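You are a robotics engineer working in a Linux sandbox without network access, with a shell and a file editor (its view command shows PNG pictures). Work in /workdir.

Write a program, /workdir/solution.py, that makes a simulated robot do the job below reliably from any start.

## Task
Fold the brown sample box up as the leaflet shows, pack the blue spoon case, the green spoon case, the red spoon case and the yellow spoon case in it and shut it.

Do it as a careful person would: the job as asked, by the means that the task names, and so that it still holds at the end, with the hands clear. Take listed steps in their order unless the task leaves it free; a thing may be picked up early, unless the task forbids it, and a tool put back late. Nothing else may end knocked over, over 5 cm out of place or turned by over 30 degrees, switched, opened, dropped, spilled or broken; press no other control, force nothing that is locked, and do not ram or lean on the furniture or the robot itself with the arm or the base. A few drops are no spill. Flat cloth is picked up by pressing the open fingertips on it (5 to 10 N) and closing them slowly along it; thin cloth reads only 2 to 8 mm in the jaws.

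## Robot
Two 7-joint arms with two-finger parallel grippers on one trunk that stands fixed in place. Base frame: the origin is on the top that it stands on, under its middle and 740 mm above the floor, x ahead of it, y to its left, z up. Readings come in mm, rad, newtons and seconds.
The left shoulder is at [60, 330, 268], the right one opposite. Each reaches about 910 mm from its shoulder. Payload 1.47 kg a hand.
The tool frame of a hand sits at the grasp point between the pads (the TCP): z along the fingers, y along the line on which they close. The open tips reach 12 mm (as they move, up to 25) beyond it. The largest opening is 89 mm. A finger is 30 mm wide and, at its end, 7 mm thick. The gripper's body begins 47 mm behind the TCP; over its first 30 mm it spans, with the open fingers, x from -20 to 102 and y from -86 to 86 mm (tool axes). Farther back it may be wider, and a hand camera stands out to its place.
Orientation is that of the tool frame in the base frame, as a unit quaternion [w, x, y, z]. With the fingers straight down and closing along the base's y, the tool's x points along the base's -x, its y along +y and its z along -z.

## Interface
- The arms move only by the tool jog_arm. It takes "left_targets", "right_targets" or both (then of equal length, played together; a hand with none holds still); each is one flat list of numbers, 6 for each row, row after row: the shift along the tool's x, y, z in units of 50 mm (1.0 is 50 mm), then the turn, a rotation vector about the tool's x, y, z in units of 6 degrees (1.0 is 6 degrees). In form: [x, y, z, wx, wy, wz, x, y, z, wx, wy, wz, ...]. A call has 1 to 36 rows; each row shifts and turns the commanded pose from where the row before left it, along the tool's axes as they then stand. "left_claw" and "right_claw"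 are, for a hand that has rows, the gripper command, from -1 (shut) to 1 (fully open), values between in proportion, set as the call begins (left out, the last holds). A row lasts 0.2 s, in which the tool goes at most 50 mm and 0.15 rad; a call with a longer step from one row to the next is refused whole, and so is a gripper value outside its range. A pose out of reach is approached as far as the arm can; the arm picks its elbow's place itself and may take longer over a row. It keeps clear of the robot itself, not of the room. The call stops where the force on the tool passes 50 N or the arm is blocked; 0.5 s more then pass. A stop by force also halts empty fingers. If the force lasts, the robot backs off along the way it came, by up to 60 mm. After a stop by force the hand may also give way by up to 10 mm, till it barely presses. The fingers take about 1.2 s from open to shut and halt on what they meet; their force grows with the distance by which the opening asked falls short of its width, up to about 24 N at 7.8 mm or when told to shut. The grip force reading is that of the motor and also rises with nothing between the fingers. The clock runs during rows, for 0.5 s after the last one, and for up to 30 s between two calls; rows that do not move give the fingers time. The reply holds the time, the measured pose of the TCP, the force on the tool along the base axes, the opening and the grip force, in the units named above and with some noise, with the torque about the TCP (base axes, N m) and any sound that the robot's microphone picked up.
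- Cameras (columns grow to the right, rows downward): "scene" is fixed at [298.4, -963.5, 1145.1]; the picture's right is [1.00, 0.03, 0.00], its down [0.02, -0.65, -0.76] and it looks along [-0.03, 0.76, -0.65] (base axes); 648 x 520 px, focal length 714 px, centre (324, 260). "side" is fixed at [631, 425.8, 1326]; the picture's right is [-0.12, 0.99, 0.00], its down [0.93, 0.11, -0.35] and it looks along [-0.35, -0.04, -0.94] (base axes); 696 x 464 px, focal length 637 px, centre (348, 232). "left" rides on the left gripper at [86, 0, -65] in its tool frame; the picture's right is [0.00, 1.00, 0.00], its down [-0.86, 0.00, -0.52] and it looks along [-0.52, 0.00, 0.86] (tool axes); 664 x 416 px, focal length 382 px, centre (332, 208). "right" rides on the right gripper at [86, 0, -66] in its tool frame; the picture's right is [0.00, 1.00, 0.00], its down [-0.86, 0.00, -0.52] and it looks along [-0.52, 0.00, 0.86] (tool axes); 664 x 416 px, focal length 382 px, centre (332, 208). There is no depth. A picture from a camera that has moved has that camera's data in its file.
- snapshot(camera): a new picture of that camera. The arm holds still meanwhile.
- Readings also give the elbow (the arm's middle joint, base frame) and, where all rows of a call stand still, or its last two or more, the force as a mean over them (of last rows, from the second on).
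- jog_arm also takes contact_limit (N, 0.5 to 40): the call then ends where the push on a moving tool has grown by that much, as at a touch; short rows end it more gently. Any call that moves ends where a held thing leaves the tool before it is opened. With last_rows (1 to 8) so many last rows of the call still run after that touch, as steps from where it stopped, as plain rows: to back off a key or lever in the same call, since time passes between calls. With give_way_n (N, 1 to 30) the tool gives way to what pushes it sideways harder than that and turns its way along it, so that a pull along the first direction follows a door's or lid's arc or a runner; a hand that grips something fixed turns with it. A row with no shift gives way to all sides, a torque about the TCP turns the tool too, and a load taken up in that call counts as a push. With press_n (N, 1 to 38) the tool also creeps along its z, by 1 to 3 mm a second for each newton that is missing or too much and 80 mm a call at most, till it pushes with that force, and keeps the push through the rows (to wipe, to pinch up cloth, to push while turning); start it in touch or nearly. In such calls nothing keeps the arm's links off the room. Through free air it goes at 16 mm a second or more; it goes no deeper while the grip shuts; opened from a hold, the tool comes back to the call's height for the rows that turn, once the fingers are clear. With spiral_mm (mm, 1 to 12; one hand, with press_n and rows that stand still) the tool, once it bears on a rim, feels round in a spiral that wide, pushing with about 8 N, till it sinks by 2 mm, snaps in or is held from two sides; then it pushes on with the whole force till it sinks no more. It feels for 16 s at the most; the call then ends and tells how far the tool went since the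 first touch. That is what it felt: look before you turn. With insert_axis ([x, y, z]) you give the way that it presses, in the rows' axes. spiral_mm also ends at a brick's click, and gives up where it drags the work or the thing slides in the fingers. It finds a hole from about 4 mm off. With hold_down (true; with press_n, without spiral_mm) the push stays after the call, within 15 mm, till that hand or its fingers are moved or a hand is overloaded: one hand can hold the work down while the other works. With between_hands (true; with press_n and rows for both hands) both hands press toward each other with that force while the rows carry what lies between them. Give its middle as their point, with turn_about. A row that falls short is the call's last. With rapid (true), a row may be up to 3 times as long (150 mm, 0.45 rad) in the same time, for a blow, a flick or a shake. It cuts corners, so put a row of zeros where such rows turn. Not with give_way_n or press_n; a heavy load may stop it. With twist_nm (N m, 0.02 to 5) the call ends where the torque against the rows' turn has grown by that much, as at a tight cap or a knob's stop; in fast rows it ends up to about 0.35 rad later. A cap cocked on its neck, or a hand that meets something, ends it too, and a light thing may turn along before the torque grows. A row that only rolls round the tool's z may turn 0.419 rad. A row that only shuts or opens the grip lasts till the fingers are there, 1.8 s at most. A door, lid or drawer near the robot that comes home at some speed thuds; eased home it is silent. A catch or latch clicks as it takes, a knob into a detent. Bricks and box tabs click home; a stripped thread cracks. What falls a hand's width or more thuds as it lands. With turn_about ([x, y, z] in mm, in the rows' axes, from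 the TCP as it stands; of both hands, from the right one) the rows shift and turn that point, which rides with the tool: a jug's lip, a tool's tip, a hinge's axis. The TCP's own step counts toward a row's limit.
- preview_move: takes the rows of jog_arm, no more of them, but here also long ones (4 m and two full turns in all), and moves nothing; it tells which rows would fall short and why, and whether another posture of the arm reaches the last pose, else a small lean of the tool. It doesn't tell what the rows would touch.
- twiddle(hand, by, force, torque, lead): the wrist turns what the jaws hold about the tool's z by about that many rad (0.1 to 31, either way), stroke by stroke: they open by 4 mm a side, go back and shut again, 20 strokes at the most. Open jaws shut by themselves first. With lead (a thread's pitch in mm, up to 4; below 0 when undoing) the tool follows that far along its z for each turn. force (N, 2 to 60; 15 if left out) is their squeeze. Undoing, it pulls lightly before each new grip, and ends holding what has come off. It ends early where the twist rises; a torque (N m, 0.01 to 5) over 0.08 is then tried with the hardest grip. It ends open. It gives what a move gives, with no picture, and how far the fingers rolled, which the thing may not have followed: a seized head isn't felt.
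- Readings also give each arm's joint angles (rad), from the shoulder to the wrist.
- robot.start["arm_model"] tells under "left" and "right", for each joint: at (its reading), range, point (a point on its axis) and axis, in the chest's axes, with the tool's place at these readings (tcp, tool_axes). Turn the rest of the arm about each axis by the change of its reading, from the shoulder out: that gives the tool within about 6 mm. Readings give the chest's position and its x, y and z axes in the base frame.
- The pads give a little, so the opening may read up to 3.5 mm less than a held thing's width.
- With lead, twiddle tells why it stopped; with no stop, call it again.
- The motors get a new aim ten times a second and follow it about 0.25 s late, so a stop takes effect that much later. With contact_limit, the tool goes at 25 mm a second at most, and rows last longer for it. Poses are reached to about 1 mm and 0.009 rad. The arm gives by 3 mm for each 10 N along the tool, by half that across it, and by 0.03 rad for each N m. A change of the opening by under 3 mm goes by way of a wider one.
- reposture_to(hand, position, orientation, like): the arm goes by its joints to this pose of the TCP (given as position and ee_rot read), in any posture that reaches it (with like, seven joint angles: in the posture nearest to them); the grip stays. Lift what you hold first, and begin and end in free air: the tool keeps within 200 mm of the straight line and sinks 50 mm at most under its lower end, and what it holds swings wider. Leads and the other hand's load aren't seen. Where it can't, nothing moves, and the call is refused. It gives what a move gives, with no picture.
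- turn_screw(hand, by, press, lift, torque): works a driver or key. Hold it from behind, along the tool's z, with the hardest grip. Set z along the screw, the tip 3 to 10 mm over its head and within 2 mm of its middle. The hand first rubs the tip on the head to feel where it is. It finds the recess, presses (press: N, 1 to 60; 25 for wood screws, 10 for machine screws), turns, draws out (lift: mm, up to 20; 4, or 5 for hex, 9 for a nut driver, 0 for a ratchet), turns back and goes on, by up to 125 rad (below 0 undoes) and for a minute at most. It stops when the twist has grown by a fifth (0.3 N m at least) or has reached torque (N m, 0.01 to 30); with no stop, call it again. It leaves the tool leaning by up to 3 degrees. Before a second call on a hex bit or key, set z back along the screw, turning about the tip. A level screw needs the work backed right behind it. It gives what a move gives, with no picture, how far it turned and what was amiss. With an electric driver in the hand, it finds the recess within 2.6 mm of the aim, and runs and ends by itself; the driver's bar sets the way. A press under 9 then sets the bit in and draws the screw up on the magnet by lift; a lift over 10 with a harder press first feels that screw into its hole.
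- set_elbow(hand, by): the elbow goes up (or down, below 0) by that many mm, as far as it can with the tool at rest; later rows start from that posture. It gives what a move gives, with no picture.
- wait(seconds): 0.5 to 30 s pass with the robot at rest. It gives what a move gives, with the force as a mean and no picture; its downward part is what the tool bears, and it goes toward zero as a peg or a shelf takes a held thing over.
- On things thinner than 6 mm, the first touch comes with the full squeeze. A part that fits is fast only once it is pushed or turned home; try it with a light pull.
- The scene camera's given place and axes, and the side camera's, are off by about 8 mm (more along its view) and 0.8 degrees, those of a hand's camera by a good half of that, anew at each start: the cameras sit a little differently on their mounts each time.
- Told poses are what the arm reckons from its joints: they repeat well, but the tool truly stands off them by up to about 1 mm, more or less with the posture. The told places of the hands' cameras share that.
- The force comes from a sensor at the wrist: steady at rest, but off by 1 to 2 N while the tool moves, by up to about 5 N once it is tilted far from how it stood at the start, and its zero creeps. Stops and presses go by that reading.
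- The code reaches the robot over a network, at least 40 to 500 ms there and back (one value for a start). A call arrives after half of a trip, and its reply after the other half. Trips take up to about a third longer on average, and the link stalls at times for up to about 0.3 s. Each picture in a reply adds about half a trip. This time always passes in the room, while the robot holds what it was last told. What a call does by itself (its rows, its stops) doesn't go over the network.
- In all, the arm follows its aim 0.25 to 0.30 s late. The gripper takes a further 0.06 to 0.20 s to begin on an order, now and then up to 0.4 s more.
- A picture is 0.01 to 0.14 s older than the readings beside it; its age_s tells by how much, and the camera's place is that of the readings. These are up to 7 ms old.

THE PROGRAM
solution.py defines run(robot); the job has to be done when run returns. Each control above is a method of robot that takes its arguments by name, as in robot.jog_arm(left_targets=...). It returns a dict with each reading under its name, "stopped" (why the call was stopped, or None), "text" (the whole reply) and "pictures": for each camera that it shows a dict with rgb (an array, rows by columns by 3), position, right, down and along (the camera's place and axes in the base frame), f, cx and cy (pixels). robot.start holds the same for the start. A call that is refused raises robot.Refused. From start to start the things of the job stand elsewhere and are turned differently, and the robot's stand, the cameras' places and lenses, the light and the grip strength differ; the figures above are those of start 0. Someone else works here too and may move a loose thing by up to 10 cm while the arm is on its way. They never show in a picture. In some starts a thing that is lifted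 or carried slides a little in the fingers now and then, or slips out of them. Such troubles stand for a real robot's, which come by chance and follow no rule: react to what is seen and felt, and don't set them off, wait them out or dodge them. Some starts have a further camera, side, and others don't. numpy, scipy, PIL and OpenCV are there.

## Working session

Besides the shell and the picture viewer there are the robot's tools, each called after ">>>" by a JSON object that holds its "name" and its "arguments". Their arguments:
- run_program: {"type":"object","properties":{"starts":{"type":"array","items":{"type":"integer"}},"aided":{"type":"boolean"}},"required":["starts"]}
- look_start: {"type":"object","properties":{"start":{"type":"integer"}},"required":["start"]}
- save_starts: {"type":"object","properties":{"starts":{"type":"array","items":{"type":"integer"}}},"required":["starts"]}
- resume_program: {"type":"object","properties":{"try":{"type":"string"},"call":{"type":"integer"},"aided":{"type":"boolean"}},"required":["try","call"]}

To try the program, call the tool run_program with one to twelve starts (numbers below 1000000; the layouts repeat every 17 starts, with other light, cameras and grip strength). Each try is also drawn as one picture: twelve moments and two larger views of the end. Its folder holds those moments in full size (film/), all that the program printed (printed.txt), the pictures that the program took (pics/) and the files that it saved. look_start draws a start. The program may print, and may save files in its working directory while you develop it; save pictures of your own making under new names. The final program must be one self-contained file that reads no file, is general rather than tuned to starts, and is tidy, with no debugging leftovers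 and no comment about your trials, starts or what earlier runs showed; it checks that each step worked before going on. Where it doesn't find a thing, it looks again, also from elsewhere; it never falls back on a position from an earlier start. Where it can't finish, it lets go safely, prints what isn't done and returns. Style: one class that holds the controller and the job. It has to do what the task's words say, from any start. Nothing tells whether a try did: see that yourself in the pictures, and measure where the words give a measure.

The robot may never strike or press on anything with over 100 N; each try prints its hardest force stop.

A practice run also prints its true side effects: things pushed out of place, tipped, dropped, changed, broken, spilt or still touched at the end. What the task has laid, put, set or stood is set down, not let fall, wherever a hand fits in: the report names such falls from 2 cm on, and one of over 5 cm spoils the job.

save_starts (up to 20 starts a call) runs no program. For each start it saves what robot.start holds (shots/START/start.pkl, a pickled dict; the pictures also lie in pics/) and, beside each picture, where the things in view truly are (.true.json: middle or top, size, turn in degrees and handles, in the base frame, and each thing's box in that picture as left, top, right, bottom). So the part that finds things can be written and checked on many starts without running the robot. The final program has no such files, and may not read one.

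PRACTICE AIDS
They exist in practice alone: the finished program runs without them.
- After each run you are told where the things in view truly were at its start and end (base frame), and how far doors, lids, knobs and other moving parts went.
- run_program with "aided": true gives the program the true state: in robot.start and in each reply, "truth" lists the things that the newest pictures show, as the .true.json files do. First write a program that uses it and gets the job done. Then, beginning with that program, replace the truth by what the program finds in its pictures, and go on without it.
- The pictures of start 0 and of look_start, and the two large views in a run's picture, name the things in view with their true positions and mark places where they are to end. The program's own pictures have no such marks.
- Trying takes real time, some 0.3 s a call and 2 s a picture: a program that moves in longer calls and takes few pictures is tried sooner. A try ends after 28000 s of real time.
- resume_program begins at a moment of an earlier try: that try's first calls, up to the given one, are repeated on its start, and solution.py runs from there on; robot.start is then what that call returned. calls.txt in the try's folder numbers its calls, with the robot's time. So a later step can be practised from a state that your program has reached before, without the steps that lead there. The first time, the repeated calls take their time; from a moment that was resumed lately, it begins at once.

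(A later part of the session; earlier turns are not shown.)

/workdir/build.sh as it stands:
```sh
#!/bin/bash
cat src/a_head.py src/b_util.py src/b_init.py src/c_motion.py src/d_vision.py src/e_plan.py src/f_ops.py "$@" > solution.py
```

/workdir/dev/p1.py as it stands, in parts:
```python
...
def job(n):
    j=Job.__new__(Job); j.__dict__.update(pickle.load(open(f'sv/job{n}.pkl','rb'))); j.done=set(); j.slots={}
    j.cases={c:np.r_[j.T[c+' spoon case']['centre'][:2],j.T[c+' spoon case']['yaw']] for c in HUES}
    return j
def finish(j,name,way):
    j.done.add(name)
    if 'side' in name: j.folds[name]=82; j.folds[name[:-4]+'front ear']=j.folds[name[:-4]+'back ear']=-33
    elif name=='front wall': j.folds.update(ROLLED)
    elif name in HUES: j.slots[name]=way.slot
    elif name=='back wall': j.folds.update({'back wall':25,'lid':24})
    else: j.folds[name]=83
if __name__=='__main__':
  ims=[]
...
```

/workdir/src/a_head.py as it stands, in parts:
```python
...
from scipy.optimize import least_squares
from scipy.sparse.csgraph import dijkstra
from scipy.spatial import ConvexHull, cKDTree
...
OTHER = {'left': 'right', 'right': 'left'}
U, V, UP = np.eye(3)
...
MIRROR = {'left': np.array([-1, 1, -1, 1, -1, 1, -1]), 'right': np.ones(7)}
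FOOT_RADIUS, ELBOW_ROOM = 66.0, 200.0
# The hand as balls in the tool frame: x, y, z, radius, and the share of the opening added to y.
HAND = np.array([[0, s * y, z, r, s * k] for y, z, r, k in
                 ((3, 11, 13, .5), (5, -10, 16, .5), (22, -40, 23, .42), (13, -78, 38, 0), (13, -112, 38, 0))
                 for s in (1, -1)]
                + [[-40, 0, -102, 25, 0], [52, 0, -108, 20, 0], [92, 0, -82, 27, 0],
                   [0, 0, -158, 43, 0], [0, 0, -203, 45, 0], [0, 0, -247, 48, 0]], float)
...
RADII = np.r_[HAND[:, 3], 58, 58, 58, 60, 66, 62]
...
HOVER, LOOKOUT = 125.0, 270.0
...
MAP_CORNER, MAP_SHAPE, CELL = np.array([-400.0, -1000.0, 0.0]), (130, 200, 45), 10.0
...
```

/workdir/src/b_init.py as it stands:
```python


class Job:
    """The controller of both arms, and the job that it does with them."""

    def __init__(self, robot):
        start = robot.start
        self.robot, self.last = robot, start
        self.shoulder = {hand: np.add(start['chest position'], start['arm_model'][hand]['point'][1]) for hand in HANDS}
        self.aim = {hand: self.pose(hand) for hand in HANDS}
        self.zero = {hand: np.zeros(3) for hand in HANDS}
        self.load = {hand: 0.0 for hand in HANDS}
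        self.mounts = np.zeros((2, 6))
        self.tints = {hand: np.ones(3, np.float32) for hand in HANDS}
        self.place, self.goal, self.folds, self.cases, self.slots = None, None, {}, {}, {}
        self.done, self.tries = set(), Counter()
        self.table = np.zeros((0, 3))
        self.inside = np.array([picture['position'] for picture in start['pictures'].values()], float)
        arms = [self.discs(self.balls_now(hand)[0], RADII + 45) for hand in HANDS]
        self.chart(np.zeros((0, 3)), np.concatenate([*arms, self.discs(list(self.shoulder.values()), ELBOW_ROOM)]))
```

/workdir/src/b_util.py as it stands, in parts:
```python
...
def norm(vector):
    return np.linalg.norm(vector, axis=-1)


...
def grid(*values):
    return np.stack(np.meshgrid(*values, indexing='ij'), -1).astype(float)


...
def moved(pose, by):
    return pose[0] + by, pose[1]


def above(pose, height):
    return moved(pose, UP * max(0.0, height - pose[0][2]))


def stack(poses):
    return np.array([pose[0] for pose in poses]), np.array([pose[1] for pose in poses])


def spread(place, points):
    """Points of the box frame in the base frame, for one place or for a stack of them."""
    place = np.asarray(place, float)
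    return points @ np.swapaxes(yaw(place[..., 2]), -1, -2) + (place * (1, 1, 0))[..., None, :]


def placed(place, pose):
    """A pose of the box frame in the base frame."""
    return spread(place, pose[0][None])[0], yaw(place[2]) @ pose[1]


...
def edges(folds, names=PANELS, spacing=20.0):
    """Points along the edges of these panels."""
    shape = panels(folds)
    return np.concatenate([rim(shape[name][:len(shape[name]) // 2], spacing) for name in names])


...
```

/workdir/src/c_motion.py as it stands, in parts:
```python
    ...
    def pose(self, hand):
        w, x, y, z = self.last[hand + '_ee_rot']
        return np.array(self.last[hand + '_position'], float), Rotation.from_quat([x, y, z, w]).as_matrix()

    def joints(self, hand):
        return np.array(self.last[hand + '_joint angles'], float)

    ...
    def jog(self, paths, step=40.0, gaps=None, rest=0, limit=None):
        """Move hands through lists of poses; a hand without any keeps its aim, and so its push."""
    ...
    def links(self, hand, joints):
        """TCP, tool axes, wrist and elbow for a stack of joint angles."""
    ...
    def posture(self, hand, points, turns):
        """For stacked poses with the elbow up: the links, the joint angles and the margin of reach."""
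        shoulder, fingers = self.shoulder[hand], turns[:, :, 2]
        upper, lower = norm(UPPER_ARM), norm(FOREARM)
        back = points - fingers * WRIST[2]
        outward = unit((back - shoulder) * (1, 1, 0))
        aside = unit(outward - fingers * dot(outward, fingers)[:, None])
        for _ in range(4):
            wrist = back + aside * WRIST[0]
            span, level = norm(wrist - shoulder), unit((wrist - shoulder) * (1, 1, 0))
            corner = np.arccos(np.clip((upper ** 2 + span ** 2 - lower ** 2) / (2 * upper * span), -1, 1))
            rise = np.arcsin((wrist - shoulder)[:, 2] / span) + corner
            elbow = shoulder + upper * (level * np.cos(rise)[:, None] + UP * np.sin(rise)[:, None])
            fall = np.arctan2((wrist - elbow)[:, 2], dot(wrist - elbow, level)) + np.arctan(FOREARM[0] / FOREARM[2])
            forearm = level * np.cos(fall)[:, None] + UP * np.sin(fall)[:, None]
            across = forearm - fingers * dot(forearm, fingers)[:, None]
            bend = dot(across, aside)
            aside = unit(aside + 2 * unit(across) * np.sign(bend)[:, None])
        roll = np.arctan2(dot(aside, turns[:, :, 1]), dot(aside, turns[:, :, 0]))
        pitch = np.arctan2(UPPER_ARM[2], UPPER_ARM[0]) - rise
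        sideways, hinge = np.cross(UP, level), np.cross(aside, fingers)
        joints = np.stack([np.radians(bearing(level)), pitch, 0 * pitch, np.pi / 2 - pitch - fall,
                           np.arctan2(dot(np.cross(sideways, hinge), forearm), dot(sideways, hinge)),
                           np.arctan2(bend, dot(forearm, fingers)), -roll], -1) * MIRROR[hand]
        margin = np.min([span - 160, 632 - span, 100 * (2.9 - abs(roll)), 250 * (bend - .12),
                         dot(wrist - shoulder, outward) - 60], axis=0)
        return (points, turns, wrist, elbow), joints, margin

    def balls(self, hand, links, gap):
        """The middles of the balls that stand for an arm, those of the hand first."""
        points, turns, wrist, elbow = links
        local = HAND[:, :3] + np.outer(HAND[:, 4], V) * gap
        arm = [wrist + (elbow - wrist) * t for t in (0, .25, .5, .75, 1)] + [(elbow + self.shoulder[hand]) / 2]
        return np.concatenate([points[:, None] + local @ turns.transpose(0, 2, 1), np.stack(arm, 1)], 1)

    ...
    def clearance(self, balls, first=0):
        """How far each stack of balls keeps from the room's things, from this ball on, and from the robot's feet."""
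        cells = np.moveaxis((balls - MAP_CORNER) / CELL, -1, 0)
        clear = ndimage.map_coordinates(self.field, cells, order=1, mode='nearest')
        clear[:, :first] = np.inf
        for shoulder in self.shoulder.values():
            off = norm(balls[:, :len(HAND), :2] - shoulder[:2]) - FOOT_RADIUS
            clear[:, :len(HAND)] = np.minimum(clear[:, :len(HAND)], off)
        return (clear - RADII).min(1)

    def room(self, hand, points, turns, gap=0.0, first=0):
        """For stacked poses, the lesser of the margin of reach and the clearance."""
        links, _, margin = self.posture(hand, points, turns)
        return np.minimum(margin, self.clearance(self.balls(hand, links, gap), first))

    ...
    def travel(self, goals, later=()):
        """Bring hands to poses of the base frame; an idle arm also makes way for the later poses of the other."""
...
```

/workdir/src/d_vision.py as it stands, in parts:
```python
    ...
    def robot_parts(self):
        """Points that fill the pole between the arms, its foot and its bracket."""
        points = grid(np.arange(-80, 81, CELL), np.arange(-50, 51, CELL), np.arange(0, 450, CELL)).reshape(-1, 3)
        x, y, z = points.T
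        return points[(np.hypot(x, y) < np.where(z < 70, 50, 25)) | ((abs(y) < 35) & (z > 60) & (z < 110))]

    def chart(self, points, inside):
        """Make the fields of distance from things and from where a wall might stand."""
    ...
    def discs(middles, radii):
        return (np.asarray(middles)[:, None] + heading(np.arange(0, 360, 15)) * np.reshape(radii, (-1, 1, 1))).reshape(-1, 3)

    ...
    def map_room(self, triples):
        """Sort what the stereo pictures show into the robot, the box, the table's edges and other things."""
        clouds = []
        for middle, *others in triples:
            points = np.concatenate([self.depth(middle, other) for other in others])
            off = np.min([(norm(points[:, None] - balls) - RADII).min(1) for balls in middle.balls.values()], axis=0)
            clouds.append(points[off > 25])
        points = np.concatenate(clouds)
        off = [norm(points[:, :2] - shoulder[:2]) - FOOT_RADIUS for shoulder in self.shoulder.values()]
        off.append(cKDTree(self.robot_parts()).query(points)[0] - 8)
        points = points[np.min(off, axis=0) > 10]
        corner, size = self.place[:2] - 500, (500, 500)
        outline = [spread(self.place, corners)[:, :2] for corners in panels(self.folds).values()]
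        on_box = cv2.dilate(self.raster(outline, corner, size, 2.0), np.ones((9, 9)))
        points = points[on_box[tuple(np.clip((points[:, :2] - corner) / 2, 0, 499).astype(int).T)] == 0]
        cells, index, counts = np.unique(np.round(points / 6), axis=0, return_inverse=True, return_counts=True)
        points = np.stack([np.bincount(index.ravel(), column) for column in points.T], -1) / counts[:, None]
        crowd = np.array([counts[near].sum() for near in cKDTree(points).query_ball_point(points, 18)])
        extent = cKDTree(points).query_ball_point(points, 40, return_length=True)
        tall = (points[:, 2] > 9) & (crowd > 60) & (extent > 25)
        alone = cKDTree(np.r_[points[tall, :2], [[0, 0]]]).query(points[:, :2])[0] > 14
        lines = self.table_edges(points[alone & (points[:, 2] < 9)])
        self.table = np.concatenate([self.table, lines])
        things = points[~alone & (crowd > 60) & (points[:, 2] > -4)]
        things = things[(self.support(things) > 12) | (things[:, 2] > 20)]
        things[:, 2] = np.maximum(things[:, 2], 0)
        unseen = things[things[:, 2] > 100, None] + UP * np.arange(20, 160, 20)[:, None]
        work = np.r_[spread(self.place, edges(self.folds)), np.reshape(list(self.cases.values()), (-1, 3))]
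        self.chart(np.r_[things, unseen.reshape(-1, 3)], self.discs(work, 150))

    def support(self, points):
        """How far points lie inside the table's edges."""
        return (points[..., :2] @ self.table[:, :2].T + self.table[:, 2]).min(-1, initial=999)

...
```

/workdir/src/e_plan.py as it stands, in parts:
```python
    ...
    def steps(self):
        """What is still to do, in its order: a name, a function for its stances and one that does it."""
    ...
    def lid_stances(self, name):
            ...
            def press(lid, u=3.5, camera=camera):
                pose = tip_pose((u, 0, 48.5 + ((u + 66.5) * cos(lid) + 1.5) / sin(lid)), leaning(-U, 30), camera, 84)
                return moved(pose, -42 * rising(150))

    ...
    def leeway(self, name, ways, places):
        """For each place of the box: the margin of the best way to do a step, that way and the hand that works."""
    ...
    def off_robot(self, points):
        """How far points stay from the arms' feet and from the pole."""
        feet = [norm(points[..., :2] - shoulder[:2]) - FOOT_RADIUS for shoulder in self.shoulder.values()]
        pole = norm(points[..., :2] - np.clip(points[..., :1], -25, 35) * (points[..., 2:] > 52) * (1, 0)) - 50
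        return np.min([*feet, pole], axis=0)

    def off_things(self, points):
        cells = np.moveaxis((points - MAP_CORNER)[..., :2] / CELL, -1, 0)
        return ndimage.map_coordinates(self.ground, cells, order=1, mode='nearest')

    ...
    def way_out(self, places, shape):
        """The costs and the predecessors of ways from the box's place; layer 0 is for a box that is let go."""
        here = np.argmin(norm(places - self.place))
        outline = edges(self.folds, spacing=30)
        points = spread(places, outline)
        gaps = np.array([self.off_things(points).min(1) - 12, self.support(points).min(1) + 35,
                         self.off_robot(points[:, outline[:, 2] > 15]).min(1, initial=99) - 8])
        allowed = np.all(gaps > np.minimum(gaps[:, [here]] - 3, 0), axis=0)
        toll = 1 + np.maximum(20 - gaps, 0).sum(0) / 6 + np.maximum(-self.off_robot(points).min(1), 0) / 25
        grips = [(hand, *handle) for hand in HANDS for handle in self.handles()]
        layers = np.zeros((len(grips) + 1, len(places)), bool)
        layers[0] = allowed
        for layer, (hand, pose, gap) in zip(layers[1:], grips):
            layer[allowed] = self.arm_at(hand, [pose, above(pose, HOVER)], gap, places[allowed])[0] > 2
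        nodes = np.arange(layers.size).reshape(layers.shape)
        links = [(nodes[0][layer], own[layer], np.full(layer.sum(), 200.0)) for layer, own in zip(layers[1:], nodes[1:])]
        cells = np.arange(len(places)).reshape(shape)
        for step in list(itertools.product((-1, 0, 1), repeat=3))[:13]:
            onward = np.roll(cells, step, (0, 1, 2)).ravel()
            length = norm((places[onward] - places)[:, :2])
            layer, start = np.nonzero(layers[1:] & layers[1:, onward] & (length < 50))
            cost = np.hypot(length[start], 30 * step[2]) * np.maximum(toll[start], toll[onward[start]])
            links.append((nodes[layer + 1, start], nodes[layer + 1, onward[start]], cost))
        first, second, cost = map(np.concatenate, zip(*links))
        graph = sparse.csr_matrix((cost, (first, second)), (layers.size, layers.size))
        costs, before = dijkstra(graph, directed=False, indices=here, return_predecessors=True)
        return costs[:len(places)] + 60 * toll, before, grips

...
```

View /workdir/v/foot.png

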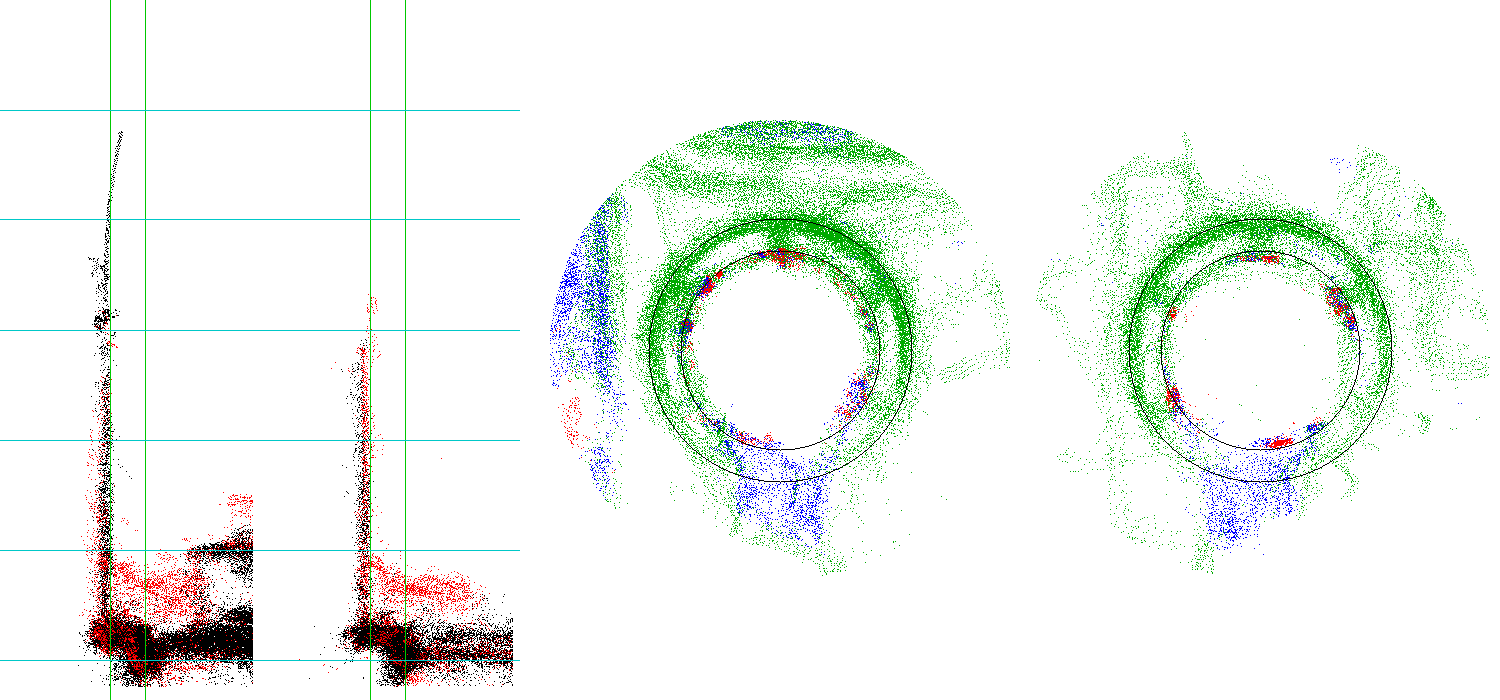

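```bash
cd /workdir; python - <<'E'
p='/workdir/src/'
def sub(f,*pairs):
    s=open(p+f).read()
    for a,b in pairs:
        assert a in s,(f,a); s=s.replace(a,b)
    open(p+f,'w').write(s)
open('/workdir/dev/ed.py','w').write('''p='/workdir/src/'
def sub(f,*pairs):
    s=open(p+f).read()
    for a,b in pairs:
        assert s.count(a)==1,(f,s.count(a),a); s=s.replace(a,b)
    open(p+f,'w').write(s)
''')
sub('c_motion.py',('''        for shoulder in self.shoulder.values():
            off = norm(balls[:, :len(HAND), :2] - shoulder[:2]) - FOOT_RADIUS
            clear[:, :len(HAND)] = np.minimum(clear[:, :len(HAND)], off)
        return (clear - RADII).min(1)
''','''        clear[:, :len(HAND)] = np.minimum(clear[:, :len(HAND)], self.off_feet(balls[:, :len(HAND)]))
        return (clear - RADII).min(1)

    def off_feet(self, points):
        """How far points stay from the arms' columns, their flanges and the plugs behind them."""
        x, y, z = np.moveaxis(points, -1, 0)
        ahead, aside = x - self.shoulder['left'][0], abs(y) - self.shoulder['left'][1]
        column = np.hypot(ahead, aside) - np.interp(z, (20, 45, 170, 210), (FOOT_RADIUS, 49, 49, FOOT_RADIUS))
        return np.minimum(column, np.sqrt((ahead + 70) ** 2 + aside ** 2 + (z - 25) ** 2) - 35)
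'''),("span - 160","span - 150"))
sub('a_head.py',("FOOT_RADIUS, ELBOW_ROOM = 66.0","FOOT_RADIUS, ELBOW_ROOM = 64.0"))
sub('e_plan.py',('''        """How far points stay from the arms' feet and from the pole."""
        feet = [norm(points[..., :2] - shoulder[:2]) - FOOT_RADIUS for shoulder in self.shoulder.values()]
        pole = norm(points[..., :2] - np.clip(points[..., :1], -25, 35) * (points[..., 2:] > 52) * (1, 0)) - 50
        return np.min([*feet, pole], axis=0)''','''        """How far points, and what lies under them, stay from the arms' feet and from the pole."""
        pole = norm(points[..., :2] - np.clip(points[..., :1], -25, 35) * (points[..., 2:] > 52) * (1, 0)) - 50
        return np.minimum(self.off_feet(points * (1, 1, 0)), pole)'''),
 ("outline = edges(self.folds, spacing=30)","outline = np.r_[edges(self.folds, spacing=30), [0 * U, -175 * U]]"))
sub('d_vision.py',('''        off = [norm(points[:, :2] - shoulder[:2]) - FOOT_RADIUS for shoulder in self.shoulder.values()]
        off.append(cKDTree(self.robot_parts()).query(points)[0] - 8)
        points = points[np.min(off, axis=0) > 10]
''','''        points = points[self.off_robot(points) > 12]
'''),('''        things[:, 2] = np.maximum(things[:, 2], 0)
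''','''        things[:, 2] = np.maximum(things[:, 2], 0)
        tree = cKDTree(things[:, :2])
        _, groups = connected_components(tree.sparse_distance_matrix(tree, 15))
        things = things[np.isin(groups, groups[self.off_robot(things) > 75])]
'''),("self.chart(np.r_[things, unseen.reshape(-1, 3)], self.discs(work, 150))","self.chart(np.r_[things, unseen.reshape(-1, 3)], np.r_[things, self.discs(work, 150)])"))
sub('a_head.py',("import dijkstra","import connected_components, dijkstra"))
E
./build.sh dev/s3run.py; python dev/v3.py 0 1 2 3 4 5 6 7 8 9 10 11 >/dev/null;  python dev/p1.py 0 1 2 3 4 5 > v/a.txt & python dev/p1.py 6 7 8 9 10 11 > v/b.txt; wait; cat v/a.txt v/b.txt
```

```text
0 LSr23 >r11(295,-19,92) RSr20 LFEl40 LBEr40 RFEl33 RBEr19 FWl38 >r10(320,181,62) LWr13 RWl9 Fr18 Bl18 Gl18 Rr18 Yr18 >r8(320,6,92) BWr18 Lr18 10s
1 >r12(249,-16,60) LSr23 RSl24 LFEl40 LBEr21 RFEl20 >r3(274,-16,80) RBEr14 FWl13 LWr14 RWl3 >r4(299,34,100) Fr23 Bl40 Gl40 Rl40 Yl40 BWr25 Lr31 14s
2 >r5(252,-296,-75) >r13(327,-271,45) LSr28 RSl21 LFEr30 LBEr25 RFEl40 >r9(327,-221,-25) RBEl30 FWr21 >l18(227,-171,145) LWl17 RWr20 Fr11 Br40 Gr40 >l7(302,-196,85) Rr32 >r2(302,-171,85) Yr13 BWr13 Lr27 23s
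3 >r4(240,-91,48) LSr20 RSl23 LFEl31 >l16(290,-191,-92) LBEl27 RFEr38 RBEr9 FWr12 LWl23 >l5(240,-266,-82) RWr30 Fl29 Bl40 Gl34 Rl7 >l4(315,-191,-92) Yr23 BWl18 Ll15 13s
4 >r3(203,77,-1) LSr18 >r15(253,-148,89) RSl11 LFEr17 LBEr37 RFEl19 >r8(253,2,89) RBEr11 FWl8 >r4(253,52,69) LWl22 >r3(253,77,89) RWl15 Fr18 Br37 Gr37 Rl7 Yr37 >r3(203,52,109) BWr25 there is no place for the box where the lid can be reached 20s
5 >r4(240,-88,48) LSr19 RSl24 LFEl30 >r3(265,-63,68) LBEr40 RFEl40 RBEl13 >l16(265,-263,-82) FWr17 LWl12 RWl8 Fl40 Bl40 Gl29 Rl26 Yr2 >l4(315,-188,-92) BWl23 Ll14 13s
6 >r7(239,-51,53) LSr20 RSl18 LFEl35 LBEr15 RFEl40 >r5(314,-26,83) RBEr13 FWl14 >r4(289,24,73) LWr11 RWl12 >r4(314,-26,93) Fr16 Br16 Gr16 Rl16 Yr16 BWr16 Lr16 14s
7 >r7(254,-91,57) LSr23 RSl15 LFEl40 LBEr11 RFEl40 RBEl10 >l15(304,-241,-83) FWr34 LWr22 >l2(279,-216,-73) RWr23 Fl40 Bl40 Gr40 Rr40 Yl40 >l18(329,-66,87) BWr9 Lr9 12s
8 >r10(114,38,-86) >r11(239,238,-26) LSr35 RSl9 LFEr35 LBEr9 RFEl18 >r8(214,138,-86) RBEr9 FWr10 >r25(214,88,84) LWl21 >r18(264,-237,-66) RWr9 Fl40 Br35 Gr40 Rr40 >l10(164,-37,-116) Yr29 BWl19 >r18(39,163,-6) Ll24 23s
9 >l11(182,-68,-99) >r10(207,157,-39) LSr10 RSl9 LFEr40 >r14(232,-168,-89) LBEl14 RFEr17 RBEr12 >l5(157,-118,-49) FWl27 >l5(257,-43,-89) LWr10 RWl11 Fl3 Br40 Gr40 Rr40 Yr39 >r2(232,-68,-99) BWl13 there is no place for the box where the lid can be reached 21s
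10 >r4(239,-47,52) LSr17 RSl20 LFEl34 LBEr15 RFEl32 >r4(264,-22,82) RBEr14 FWl14 LWr12 >r5(314,78,82) RWl17 Fr22 Br24 Gl24 Rr24 Yr24 BWr17 >r5(314,-22,92) Lr24 13s
11 LSr22 >r9(272,-66,84) RSl18 LFEl40 LBEr40 RFEl20 >r3(247,-16,84) RBEr11 FWl13 LWr16 >r7(272,134,94) RWr25 Fr21 Br40 Gr40 Rl40 Yl40 BWr21 >r7(297,-16,94) Lr31 14s
```

```bash
cd /workdir; cat > dev/p2.py <<'E'
from p1 import *
def why(j,hand,poses,gap,place):
    P,T=stack([placed(place,p) for p in poses]); links,q,m=j.posture(hand,P,T); b=j.balls(hand,links,gap)
    span=norm(links[2]-j.shoulder[hand]); cl=ndimage.map_coordinates(j.field,np.moveaxis((b-MAP_CORNER)/CELL,-1,0),order=1,mode='nearest')-RADII
    return '%s m%s span%s roll%s q6%s field %s@%s feet %.0f'%(hand[0],m.round(),span.round(),q[:,6],q[:,5],cl.min(1).round(),cl.argmin(1),(j.off_feet(b[:,:len(HAND)])-RADII[:len(HAND)]).min())
if __name__=='__main__':
  name=sys.argv[1]
  for n in map(int,sys.argv[2:]):
    j=job(n)
    while j.steps()[0][0]!=name: finish(j,j.steps()[0][0],SimpleNamespace(slot=0))
    ways=j.steps()[0][1](name)
    pl=grid(np.arange(100,400,20),np.arange(-500,500,25),np.arange(0,360,10)).reshape(-1,3)
    pts=spread(pl,edges(j.folds)); pl=pl[(j.off_things(pts).min(1)>12)&(j.support(pts).min(1)>-35)&(j.off_robot(pts).min(1)>0)]
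    m,o=j.leeway(name,ways,pl); print(n,j.table,len(pl),(m>0).sum(),(m>8).sum())
    for k in np.argsort(-m)[:3]:
        w,h=o[k]; print('  ',pl[k],m[k].round()); print('      ',why(j,h,w.work,w.gaps[0],pl[k])); print('      ',why(j,OTHER[h],w.hold,w.gaps[1],pl[k]))
E
python dev/p2.py lid 4 9 8
```

```text
4 [[ -1.  -0. 350.]
 [  0.   1. 594.]
 [ -1.  -0. 362.]
 [  1.  -0. 146.]] 1796 2 2
   [ 100. -150.  180.] 9.0
       l m[ 50. 122. 175.] span[582. 510. 454.] roll[-0.9 -0.8 -0.8] q6[1.3 1.2 1. ] field [ 39. 145.  93.]@[15 19 19] feet 74
       r m[35.  9.] span[185. 159.] roll[-0.5 -0.8] q6[0.7 1. ] field [36.  9.]@[ 4 20] feet 61
   [ 120. -125.  180.] 8.0
       l m[ 54. 130. 175.] span[578. 502. 440.] roll[-0.9 -0.8 -0.8] q6[1.3 1.3 1. ] field [ 11. 128.  85.]@[15 15  4] feet 105
       r m[42. 19.] span[192. 169.] roll[-0.6 -0.9] q6[0.7 0.9] field [ 8. 19.]@[4 4] feet 80
   [280. 125.  90.] -6.0
       l m[55. 99. 99.] span[577. 470. 364.] roll[-1.9 -1.9 -1.9] q6[1.5 1.4 1. ] field [ 86. 115.  83.]@[20 12 12] feet 112
       r m[-6. 41.] span[638. 591.] roll[-0.3 -0.3] q6[1.6 1.4] field [ 0. 67.]@[1 1] feet 105
9 [[ -0.   -1.  490. ]
 [  1.   -0.   98. ]
 [ -0.   -1.  502. ]
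 [  0.7   0.7 282. ]] 2409 0 0
   [ 180. -150.  270.] -6.0
       r m[105. 152. 149.] span[527. 415. 299.] roll[1.4 1.4 1.4] q6[1.3 1.3 1. ] field [45. 68. 48.]@[19 17 10] feet 32
       l m[-6. 42.] span[638. 590.] roll[-0.2 -0.2] q6[1.6 1.4] field [20. 41.]@[12 19] feet 3
   [180. 150.  90.] -6.0
       l m[106. 113. 113.] span[526. 414. 299.] roll[-1.7 -1.8 -1.8] q6[1.3 1.3 1. ] field [45. 48. 15.]@[19 12 12] feet 32
       r m[-6. 42.] span[638. 590.] roll[-0.2 -0.2] q6[1.6 1.4] field [30. 41.]@[20 19] feet 3
   [ 240. -150.  260.] -7.0
       r m[ 72. 156. 156.] span[560. 448. 335.] roll[1.4 1.3 1.3] q6[1.4 1.3 1. ] field [41. 69. 69.]@[12 12 12] feet 152
       l m[-7. 39.] span[639. 593.] roll[-0.4 -0.4] q6[1.6 1.4] field [19. 58.]@[12 19] feet 34
8 [[ -0.  -1. 494.]
 [ -1.  -0. 698.]
 [ -1.   0. 666.]] 2354 4 0
   [ 100. -175.  350.] 6.0
       r m[157. 107.   6.] span[353. 257. 156.] roll[1.3 1.2 1.1] q6[1.  1.2 0.9] field [79. 40. 15.]@[15 12 12] feet 69
       l m[104. 130.] span[528. 502.] roll[0.8 0.8] q6[1.1 1.1] field [62. 86.]@[12 19] feet 73
   [100. 175.  10.] 6.0
       l m[109.  92.   6.] span[353. 257. 156.] roll[-1.8 -2.  -2.1] q6[1.  1.2 0.9] field [97. 87. 60.]@[ 4 20 20] feet 20
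       r m[104. 130.] span[528. 502.] roll[0.8 0.8] q6[1.1 1.1] field [82. 86.]@[16 19] feet 73
   [100. 150.   0.] 5.0
       l m[105.  84.   5.] span[337. 245. 155.] roll[-1.9 -2.1 -2.2] q6[1.  1.2 0.8] field [114.  77.  60.]@[ 4 20 10] feet 21
       r m[158. 173.] span[474. 454.] roll[0.8 0.9] q6[0.9 0.9] field [53. 96.]@[15 12] feet 107
```

```bash
cd /workdir; cat > dev/p3.py <<'E'
from p2 import *
for n,pls in ((4,[(285,-20,90),(285,-150,90),(270,-150,-90),(230,-200,-120)]),(9,[(280,20,90),(280,150,90),(260,200,90),(260,100,-90)])):
    j=job(n)
    while j.steps()[0][0]!='lid': finish(j,j.steps()[0][0],SimpleNamespace(slot=0))
    for pl in pls:
        h='right' if pl[2]>0 else 'left'
        print(n,pl)
        for w in j.lid_stances('lid'): print('      ',why(j,h,w.work,w.gaps[0],pl))
        print('      ',why(j,OTHER[h],w.hold,w.gaps[1],pl))
E
python dev/p3.py
```

```text
4 (285, -20, 90)
       r m[  33.    2. -148.] span[183. 175. 265.] roll[ 2.2  2.9 -1.2] q6[ 0.7  0.7 -0.5] field [ 41.  39. 107.]@[15 20 12] feet 57
       r m[  33.   25. -148.] span[183. 175. 265.] roll[-0.9 -0.3  1.9] q6[ 0.7  0.7 -0.5] field [ 41.  39. 151.]@[15 20 21] feet 112
       l m[38. 48.] span[224. 237.] roll[1.2 1.6] q6[0.3 0.3] field [ 39. 107.]@[12 12] feet 149
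4 (285, -150, 90)
       r m[88. 43. 30.] span[251. 193. 180.] roll[2.  2.5 2.4] q6[0.9 1.  0.5] field [-88.  37. 113.]@[15 15 20] feet 52
       r m[101.  43.  30.] span[251. 193. 180.] roll[-1.1 -0.7 -0.7] q6[0.9 1.  0.5] field [-88.  37. 113.]@[15 15 20] feet 101
       l m[18. 34.] span[309. 329.] roll[1.5 1.9] q6[0.2 0.3] field [126. 128.]@[ 5 17] feet 233
4 (270, -150, -90)
       l m[  45.   47. -115.] span[195. 253. 371.] roll[-0.7 -0.   2.4] q6[ 0.4  0.3 -0.3] field [ 46. 114. 116.]@[ 5 12 16] feet 113
       l m[  45.  -24. -115.] span[195. 253. 371.] roll[ 2.4  3.1 -0.8] q6[ 0.4  0.3 -0.3] field [ 46. 103.  79.]@[ 4 12 12] feet 113
       r m[ 1. -2.] span[151. 148.] roll[0.9 1.3] q6[0.6 0.7] field [91. 45.]@[12 20] feet 87
4 (230, -200, -120)
       l m[130. 128.  88.] span[355. 368. 413.] roll[-0.7 -0.3 -0.3] q6[0.7 0.7 0.5] field [ -9.  91. 117.]@[15 15 18] feet 148
       l m[46.  8. 11.] span[355. 368. 413.] roll[2.4 2.8 2.8] q6[0.7 0.7 0.5] field [-9. 91. 97.]@[15 15 12] feet 148
       r m[-135. -100.] span[115.  50.] roll[-3.1  1.5] q6[-0.4  2.9] field [32. 14.]@[16 20] feet -27
9 (280, 20, 90)
       r m[  19.   -8. -141.] span[169. 181. 279.] roll[ 2.3  3.  -1.2] q6[ 0.7  0.6 -0.5] field [ 47. 107.  86.]@[ 5 10  3] feet 56
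       r m[  19.   31. -141.] span[169. 181. 279.] roll[-0.8 -0.2  2. ] q6[ 0.7  0.6 -0.5] field [46. 52. 46.]@[12 12 12] feet 107
       l m[46. 57.] span[196. 207.] roll[1.1 1.6] q6[0.3 0.4] field [79. 76.]@[0 0] feet 126
9 (280, 150, 90)
       r m[  45.  -22. -117.] span[203. 260. 381.] roll[ 2.4  3.1 -0.7] q6[ 0.4  0.3 -0.4] field [ 93. 105.  63.]@[ 5  1 16] feet 122
       r m[  53.   51. -117.] span[203. 260. 381.] roll[-0.7 -0.   2.4] q6[ 0.4  0.3 -0.4] field [45. 51. 45.]@[12 12 12] feet 122
       l m[12.  8.] span[162. 158.] roll[0.9 1.3] q6[0.5 0.7] field [32. 43.]@[15 20] feet 97
9 (260, 200, 90)
       r m[-149.  -16. -106.] span[230. 286. 417.] roll[-1.3 -3.1 -0.5] q6[-0.5  0.3 -0.3] field [98. 95. 78.]@[12 12 16] feet 127
       r m[-149.   32. -106.] span[230. 286. 417.] roll[1.8 0.1 2.6] q6[-0.5  0.3 -0.3] field [62. 81. 67.]@[12 12 12] feet 127
       l m[  3. -10.] span[153. 140.] roll[0.8 1.1] q6[0.6 0.8] field [32. 45.]@[15 20] feet 73
9 (260, 100, -90)
       l m[49.  3. 28.] span[199. 153. 178.] roll[-1.1 -0.5 -0.7] q6[0.8 1.  0.4] field [-32.  17.  59.]@[12 12 12] feet 77
       l m[49.  3. 28.] span[199. 153. 178.] roll[2.1 2.7 2.5] q6[0.8 1.  0.4] field [-15.  39.  91.]@[15 20 15] feet 33
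       r m[-111.   27.] span[297. 278.] roll[-2.3  1.9] q6[-0.3  0.2] field [58. 86.]@[5 1] feet 179
```

```bash
cd /workdir; cat > dev/s4run.py <<'E'

def run(robot):
    np.set_printoptions(precision=1,suppress=True,linewidth=200)
    j=Job(robot); j.chart(np.zeros((0,3)),j.discs([(300,y,0) for y in (-400,400)],300))
    for pl in [(285,-20,90),(280,150,90),(260,100,90),(260,-50,80),(260,0,110),(250,60,70),(260,150,115),(260,-100,-90),(270,0,-90)]:
        h='right' if pl[2]>0 else 'left'
        for w in j.lid_stances('lid'):
            path=[placed(pl,moved(p,12*UP)) for p in [w.work[0],*w.push,w.press(55,-15),w.press(68),w.press(80),w.press(90)]]
            links,q,m=j.posture(h,*stack(path))
            if j.room(h,*stack([path[0],above(path[0],HOVER)]),84).min()<0: continue
            try:
                j.travel({h:path[0]},later=path[::4]); dev=[]; err=[]
                for k in (5,9,12,15,17,19):
                    j.jog({h:path[max(0,k-5 if k<6 else last):k]},step=10); last=k
                    dev.append(norm(np.array(j.last[h+'_elbow'])-links[3][k-1])); err.append(norm(j.pose(h)[0]-path[k-1][0]))
                print(pl,'m',m[[0,8,-1]].round(),'q0',q[0][4:],'end',j.joints(h),'elbow %.0f err %.1f'%(max(dev),max(err)))
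            except Trouble as e: print(pl,m[[0,8,-1]].round(),j.joints(h),e)
E
./build.sh dev/s4run.py
```

```text
(no output)
```

>>> {"name": "run_program", "arguments": {"starts": [10], "aided": true}}

```text
start 10: the program ran to its end; ended at 117 s after 53 calls; force stops 0; side effects: none; picture: runs/043_start10/film.png
truly, at the start (base frame, mm): brown sample box middle [240.0, 2.0, 2.0], turned 112.0 degrees; blue spoon case middle [291.0, 291.0, 14.0], turned 94.0 degrees; brown sample box inside top [239.0, 2.0, 3.0], turned 112.0 degrees; green spoon case middle [289.0, 389.0, 14.0], turned 89.0 degrees; red spoon case middle [217.0, 289.0, 14.0], turned 87.0 degrees; yellow spoon case middle [215.0, 387.0, 14.0], turned 93.0 degrees; blue t-shirt middle [19.0, 601.0, 22.0], its own corners (two of the hem, then the upper outer ends) [[-140.0, 710.0, 40.0], [130.0, 701.0, 34.0], [176.0, 578.0, 20.0], [-119.0, 555.0, 36.0]], the middle of its top edge [54.0, 476.0, 44.0], 23% lying open; laundry basket middle [15.0, 600.0, 25.0], turned 90.0 degrees; brown sample box inner wall middle [374.0, 55.0, 2.0], turned to -0.0 degrees (shut 90.0, open 0.0); brown sample box wall top middle [349.0, 46.0, 2.0], turned to -0.0 degrees (shut 90.0, open 0.0); brown sample box left front ear middle [369.0, -70.0, 2.0], turned to -0.0 degrees (shut 90.0, open 0.0); brown sample box front wall middle [324.0, 36.0, 2.0], turned to -0.0 degrees (shut 90.0, open 0.0); brown sample box left side middle [283.0, -105.0, 2.0], turned to 0.0 degrees (shut 90.0, open 0.0); brown sample box right front ear middle [284.0, 143.0, 2.0], turned to -0.0 degrees (shut 90.0, open 0.0); steel tray middle [253.0, 339.0, 6.0], turned 91.0 degrees; brown sample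 box right side middle [198.0, 109.0, 2.0], turned to 0.0 degrees (shut 90.0, open 0.0)
truly, at the end (base frame, mm): brown sample box middle [240.0, 2.0, 2.0], turned 112.0 degrees; blue spoon case middle [291.0, 291.0, 14.0], turned 94.0 degrees; brown sample box inside top [239.0, 2.0, 3.0], turned 112.0 degrees; green spoon case middle [289.0, 389.0, 14.0], turned 89.0 degrees; red spoon case middle [217.0, 289.0, 14.0], turned 87.0 degrees; yellow spoon case middle [215.0, 387.0, 14.0], turned 93.0 degrees; brown sample box right front ear middle [284.0, 143.0, 2.0], turned to -0.0 degrees (shut 90.0, open 0.0); brown sample box right side middle [198.0, 109.0, 2.0], turned to 0.0 degrees (shut 90.0, open 0.0); brown sample box front wall middle [324.0, 36.0, 2.0], turned to -0.0 degrees (shut 90.0, open 0.0); brown sample box wall top middle [349.0, 46.0, 2.0], turned to -0.0 degrees (shut 90.0, open 0.0); brown sample box inner wall middle [374.0, 55.0, 2.0], turned to -0.0 degrees (shut 90.0, open 0.0); brown sample box right back ear middle [115.0, 76.0, 2.0], turned to 0.0 degrees (shut 90.0, open 0.0); brown sample box back wall middle [157.0, -31.0, 2.0], turned to -0.0 degrees (shut 90.0, open 0.0); brown sample box left front ear middle [369.0, -70.0, 2.0], turned to -0.0 degrees (shut 90.0, open 0.0); brown sample box left side middle [283.0, -105.0, 2.0], turned to 0.0 degrees (shut 90.0, open 0.0); steel tray middle [253.0, 339.0, 6.0], turned 91.0 degrees
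truly, parts that move: brown sample box inner wall turns from 90 (shut) to 0 (open) degrees: -0 at the start, -0 to -0 on the way, -0 at the end; brown sample box wall top turns from 90 (shut) to 0 (open) degrees: -0 at the start, -0 to -0 on the way, -0 at the end; brown sample box left front ear turns from 90 (shut) to 0 (open) degrees: -0 at the start, -0 to -0 on the way, -0 at the end; brown sample box front wall turns from 90 (shut) to 0 (open) degrees: -0 at the start, -0 to -0 on the way, -0 at the end; brown sample box left side turns from 90 (shut) to 0 (open) degrees: 0 at the start, 0 to 0 on the way, 0 at the end; brown sample box right front ear turns from 90 (shut) to 0 (open) degrees: -0 at the start, -0 to -0 on the way, -0 at the end; brown sample box right side turns from 90 (shut) to 0 (open) degrees: 0 at the start, 0 to 0 on the way, 0 at the end; brown sample box left back ear turns from 90 (shut) to 0 (open) degrees: 0 at the start, 0 to 0 on the way, 0 at the end
(285, -20, 90) m [  32.   -2. -149.] q0 [0.8 0.8 2.3] end [ 0.2 -0.1  0.6  2.8  1.5  0.4  2.6] elbow 100 err 1.1
(285, -20, 90) m [  32.   28. -149.] q0 [ 0.8  0.8 -0.9] end [ 0.3 -0.1  0.6  2.8  1.5  0.4 -0.6] elbow 99 err 1.0
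(280, 150, 90) m [  47.   57. -119.] q0 [ 1.3  0.4 -0.6] end [ 0.9  0.3  0.3  2.4  1.4  0.1 -0.2] elbow 53 err 0.8
(260, 0, 110) m [69. 27. 37.] q0 [0.7 0.8 2.2] end [ 0.4 -0.   0.4  2.7  1.2  0.5  2.5] elbow 28 err 0.8
(260, 0, 110) m [128. 101.  92.] q0 [ 0.7  0.8 -0.9] end [ 0.4 -0.   0.4  2.7  1.2  0.5 -0.6] elbow 28 err 1.3
(260, 150, 115) m [48.  9. 14.] q0 [0.9 0.7 2.4] end [0.6 0.3 0.5 2.3 0.9 0.4 2.9] elbow 38 err 0.9
(260, 150, 115) [136. 133.  86.] [0.6 0.3 0.5 2.3 0.9 0.4 2.9] there is no free way for the arms
```

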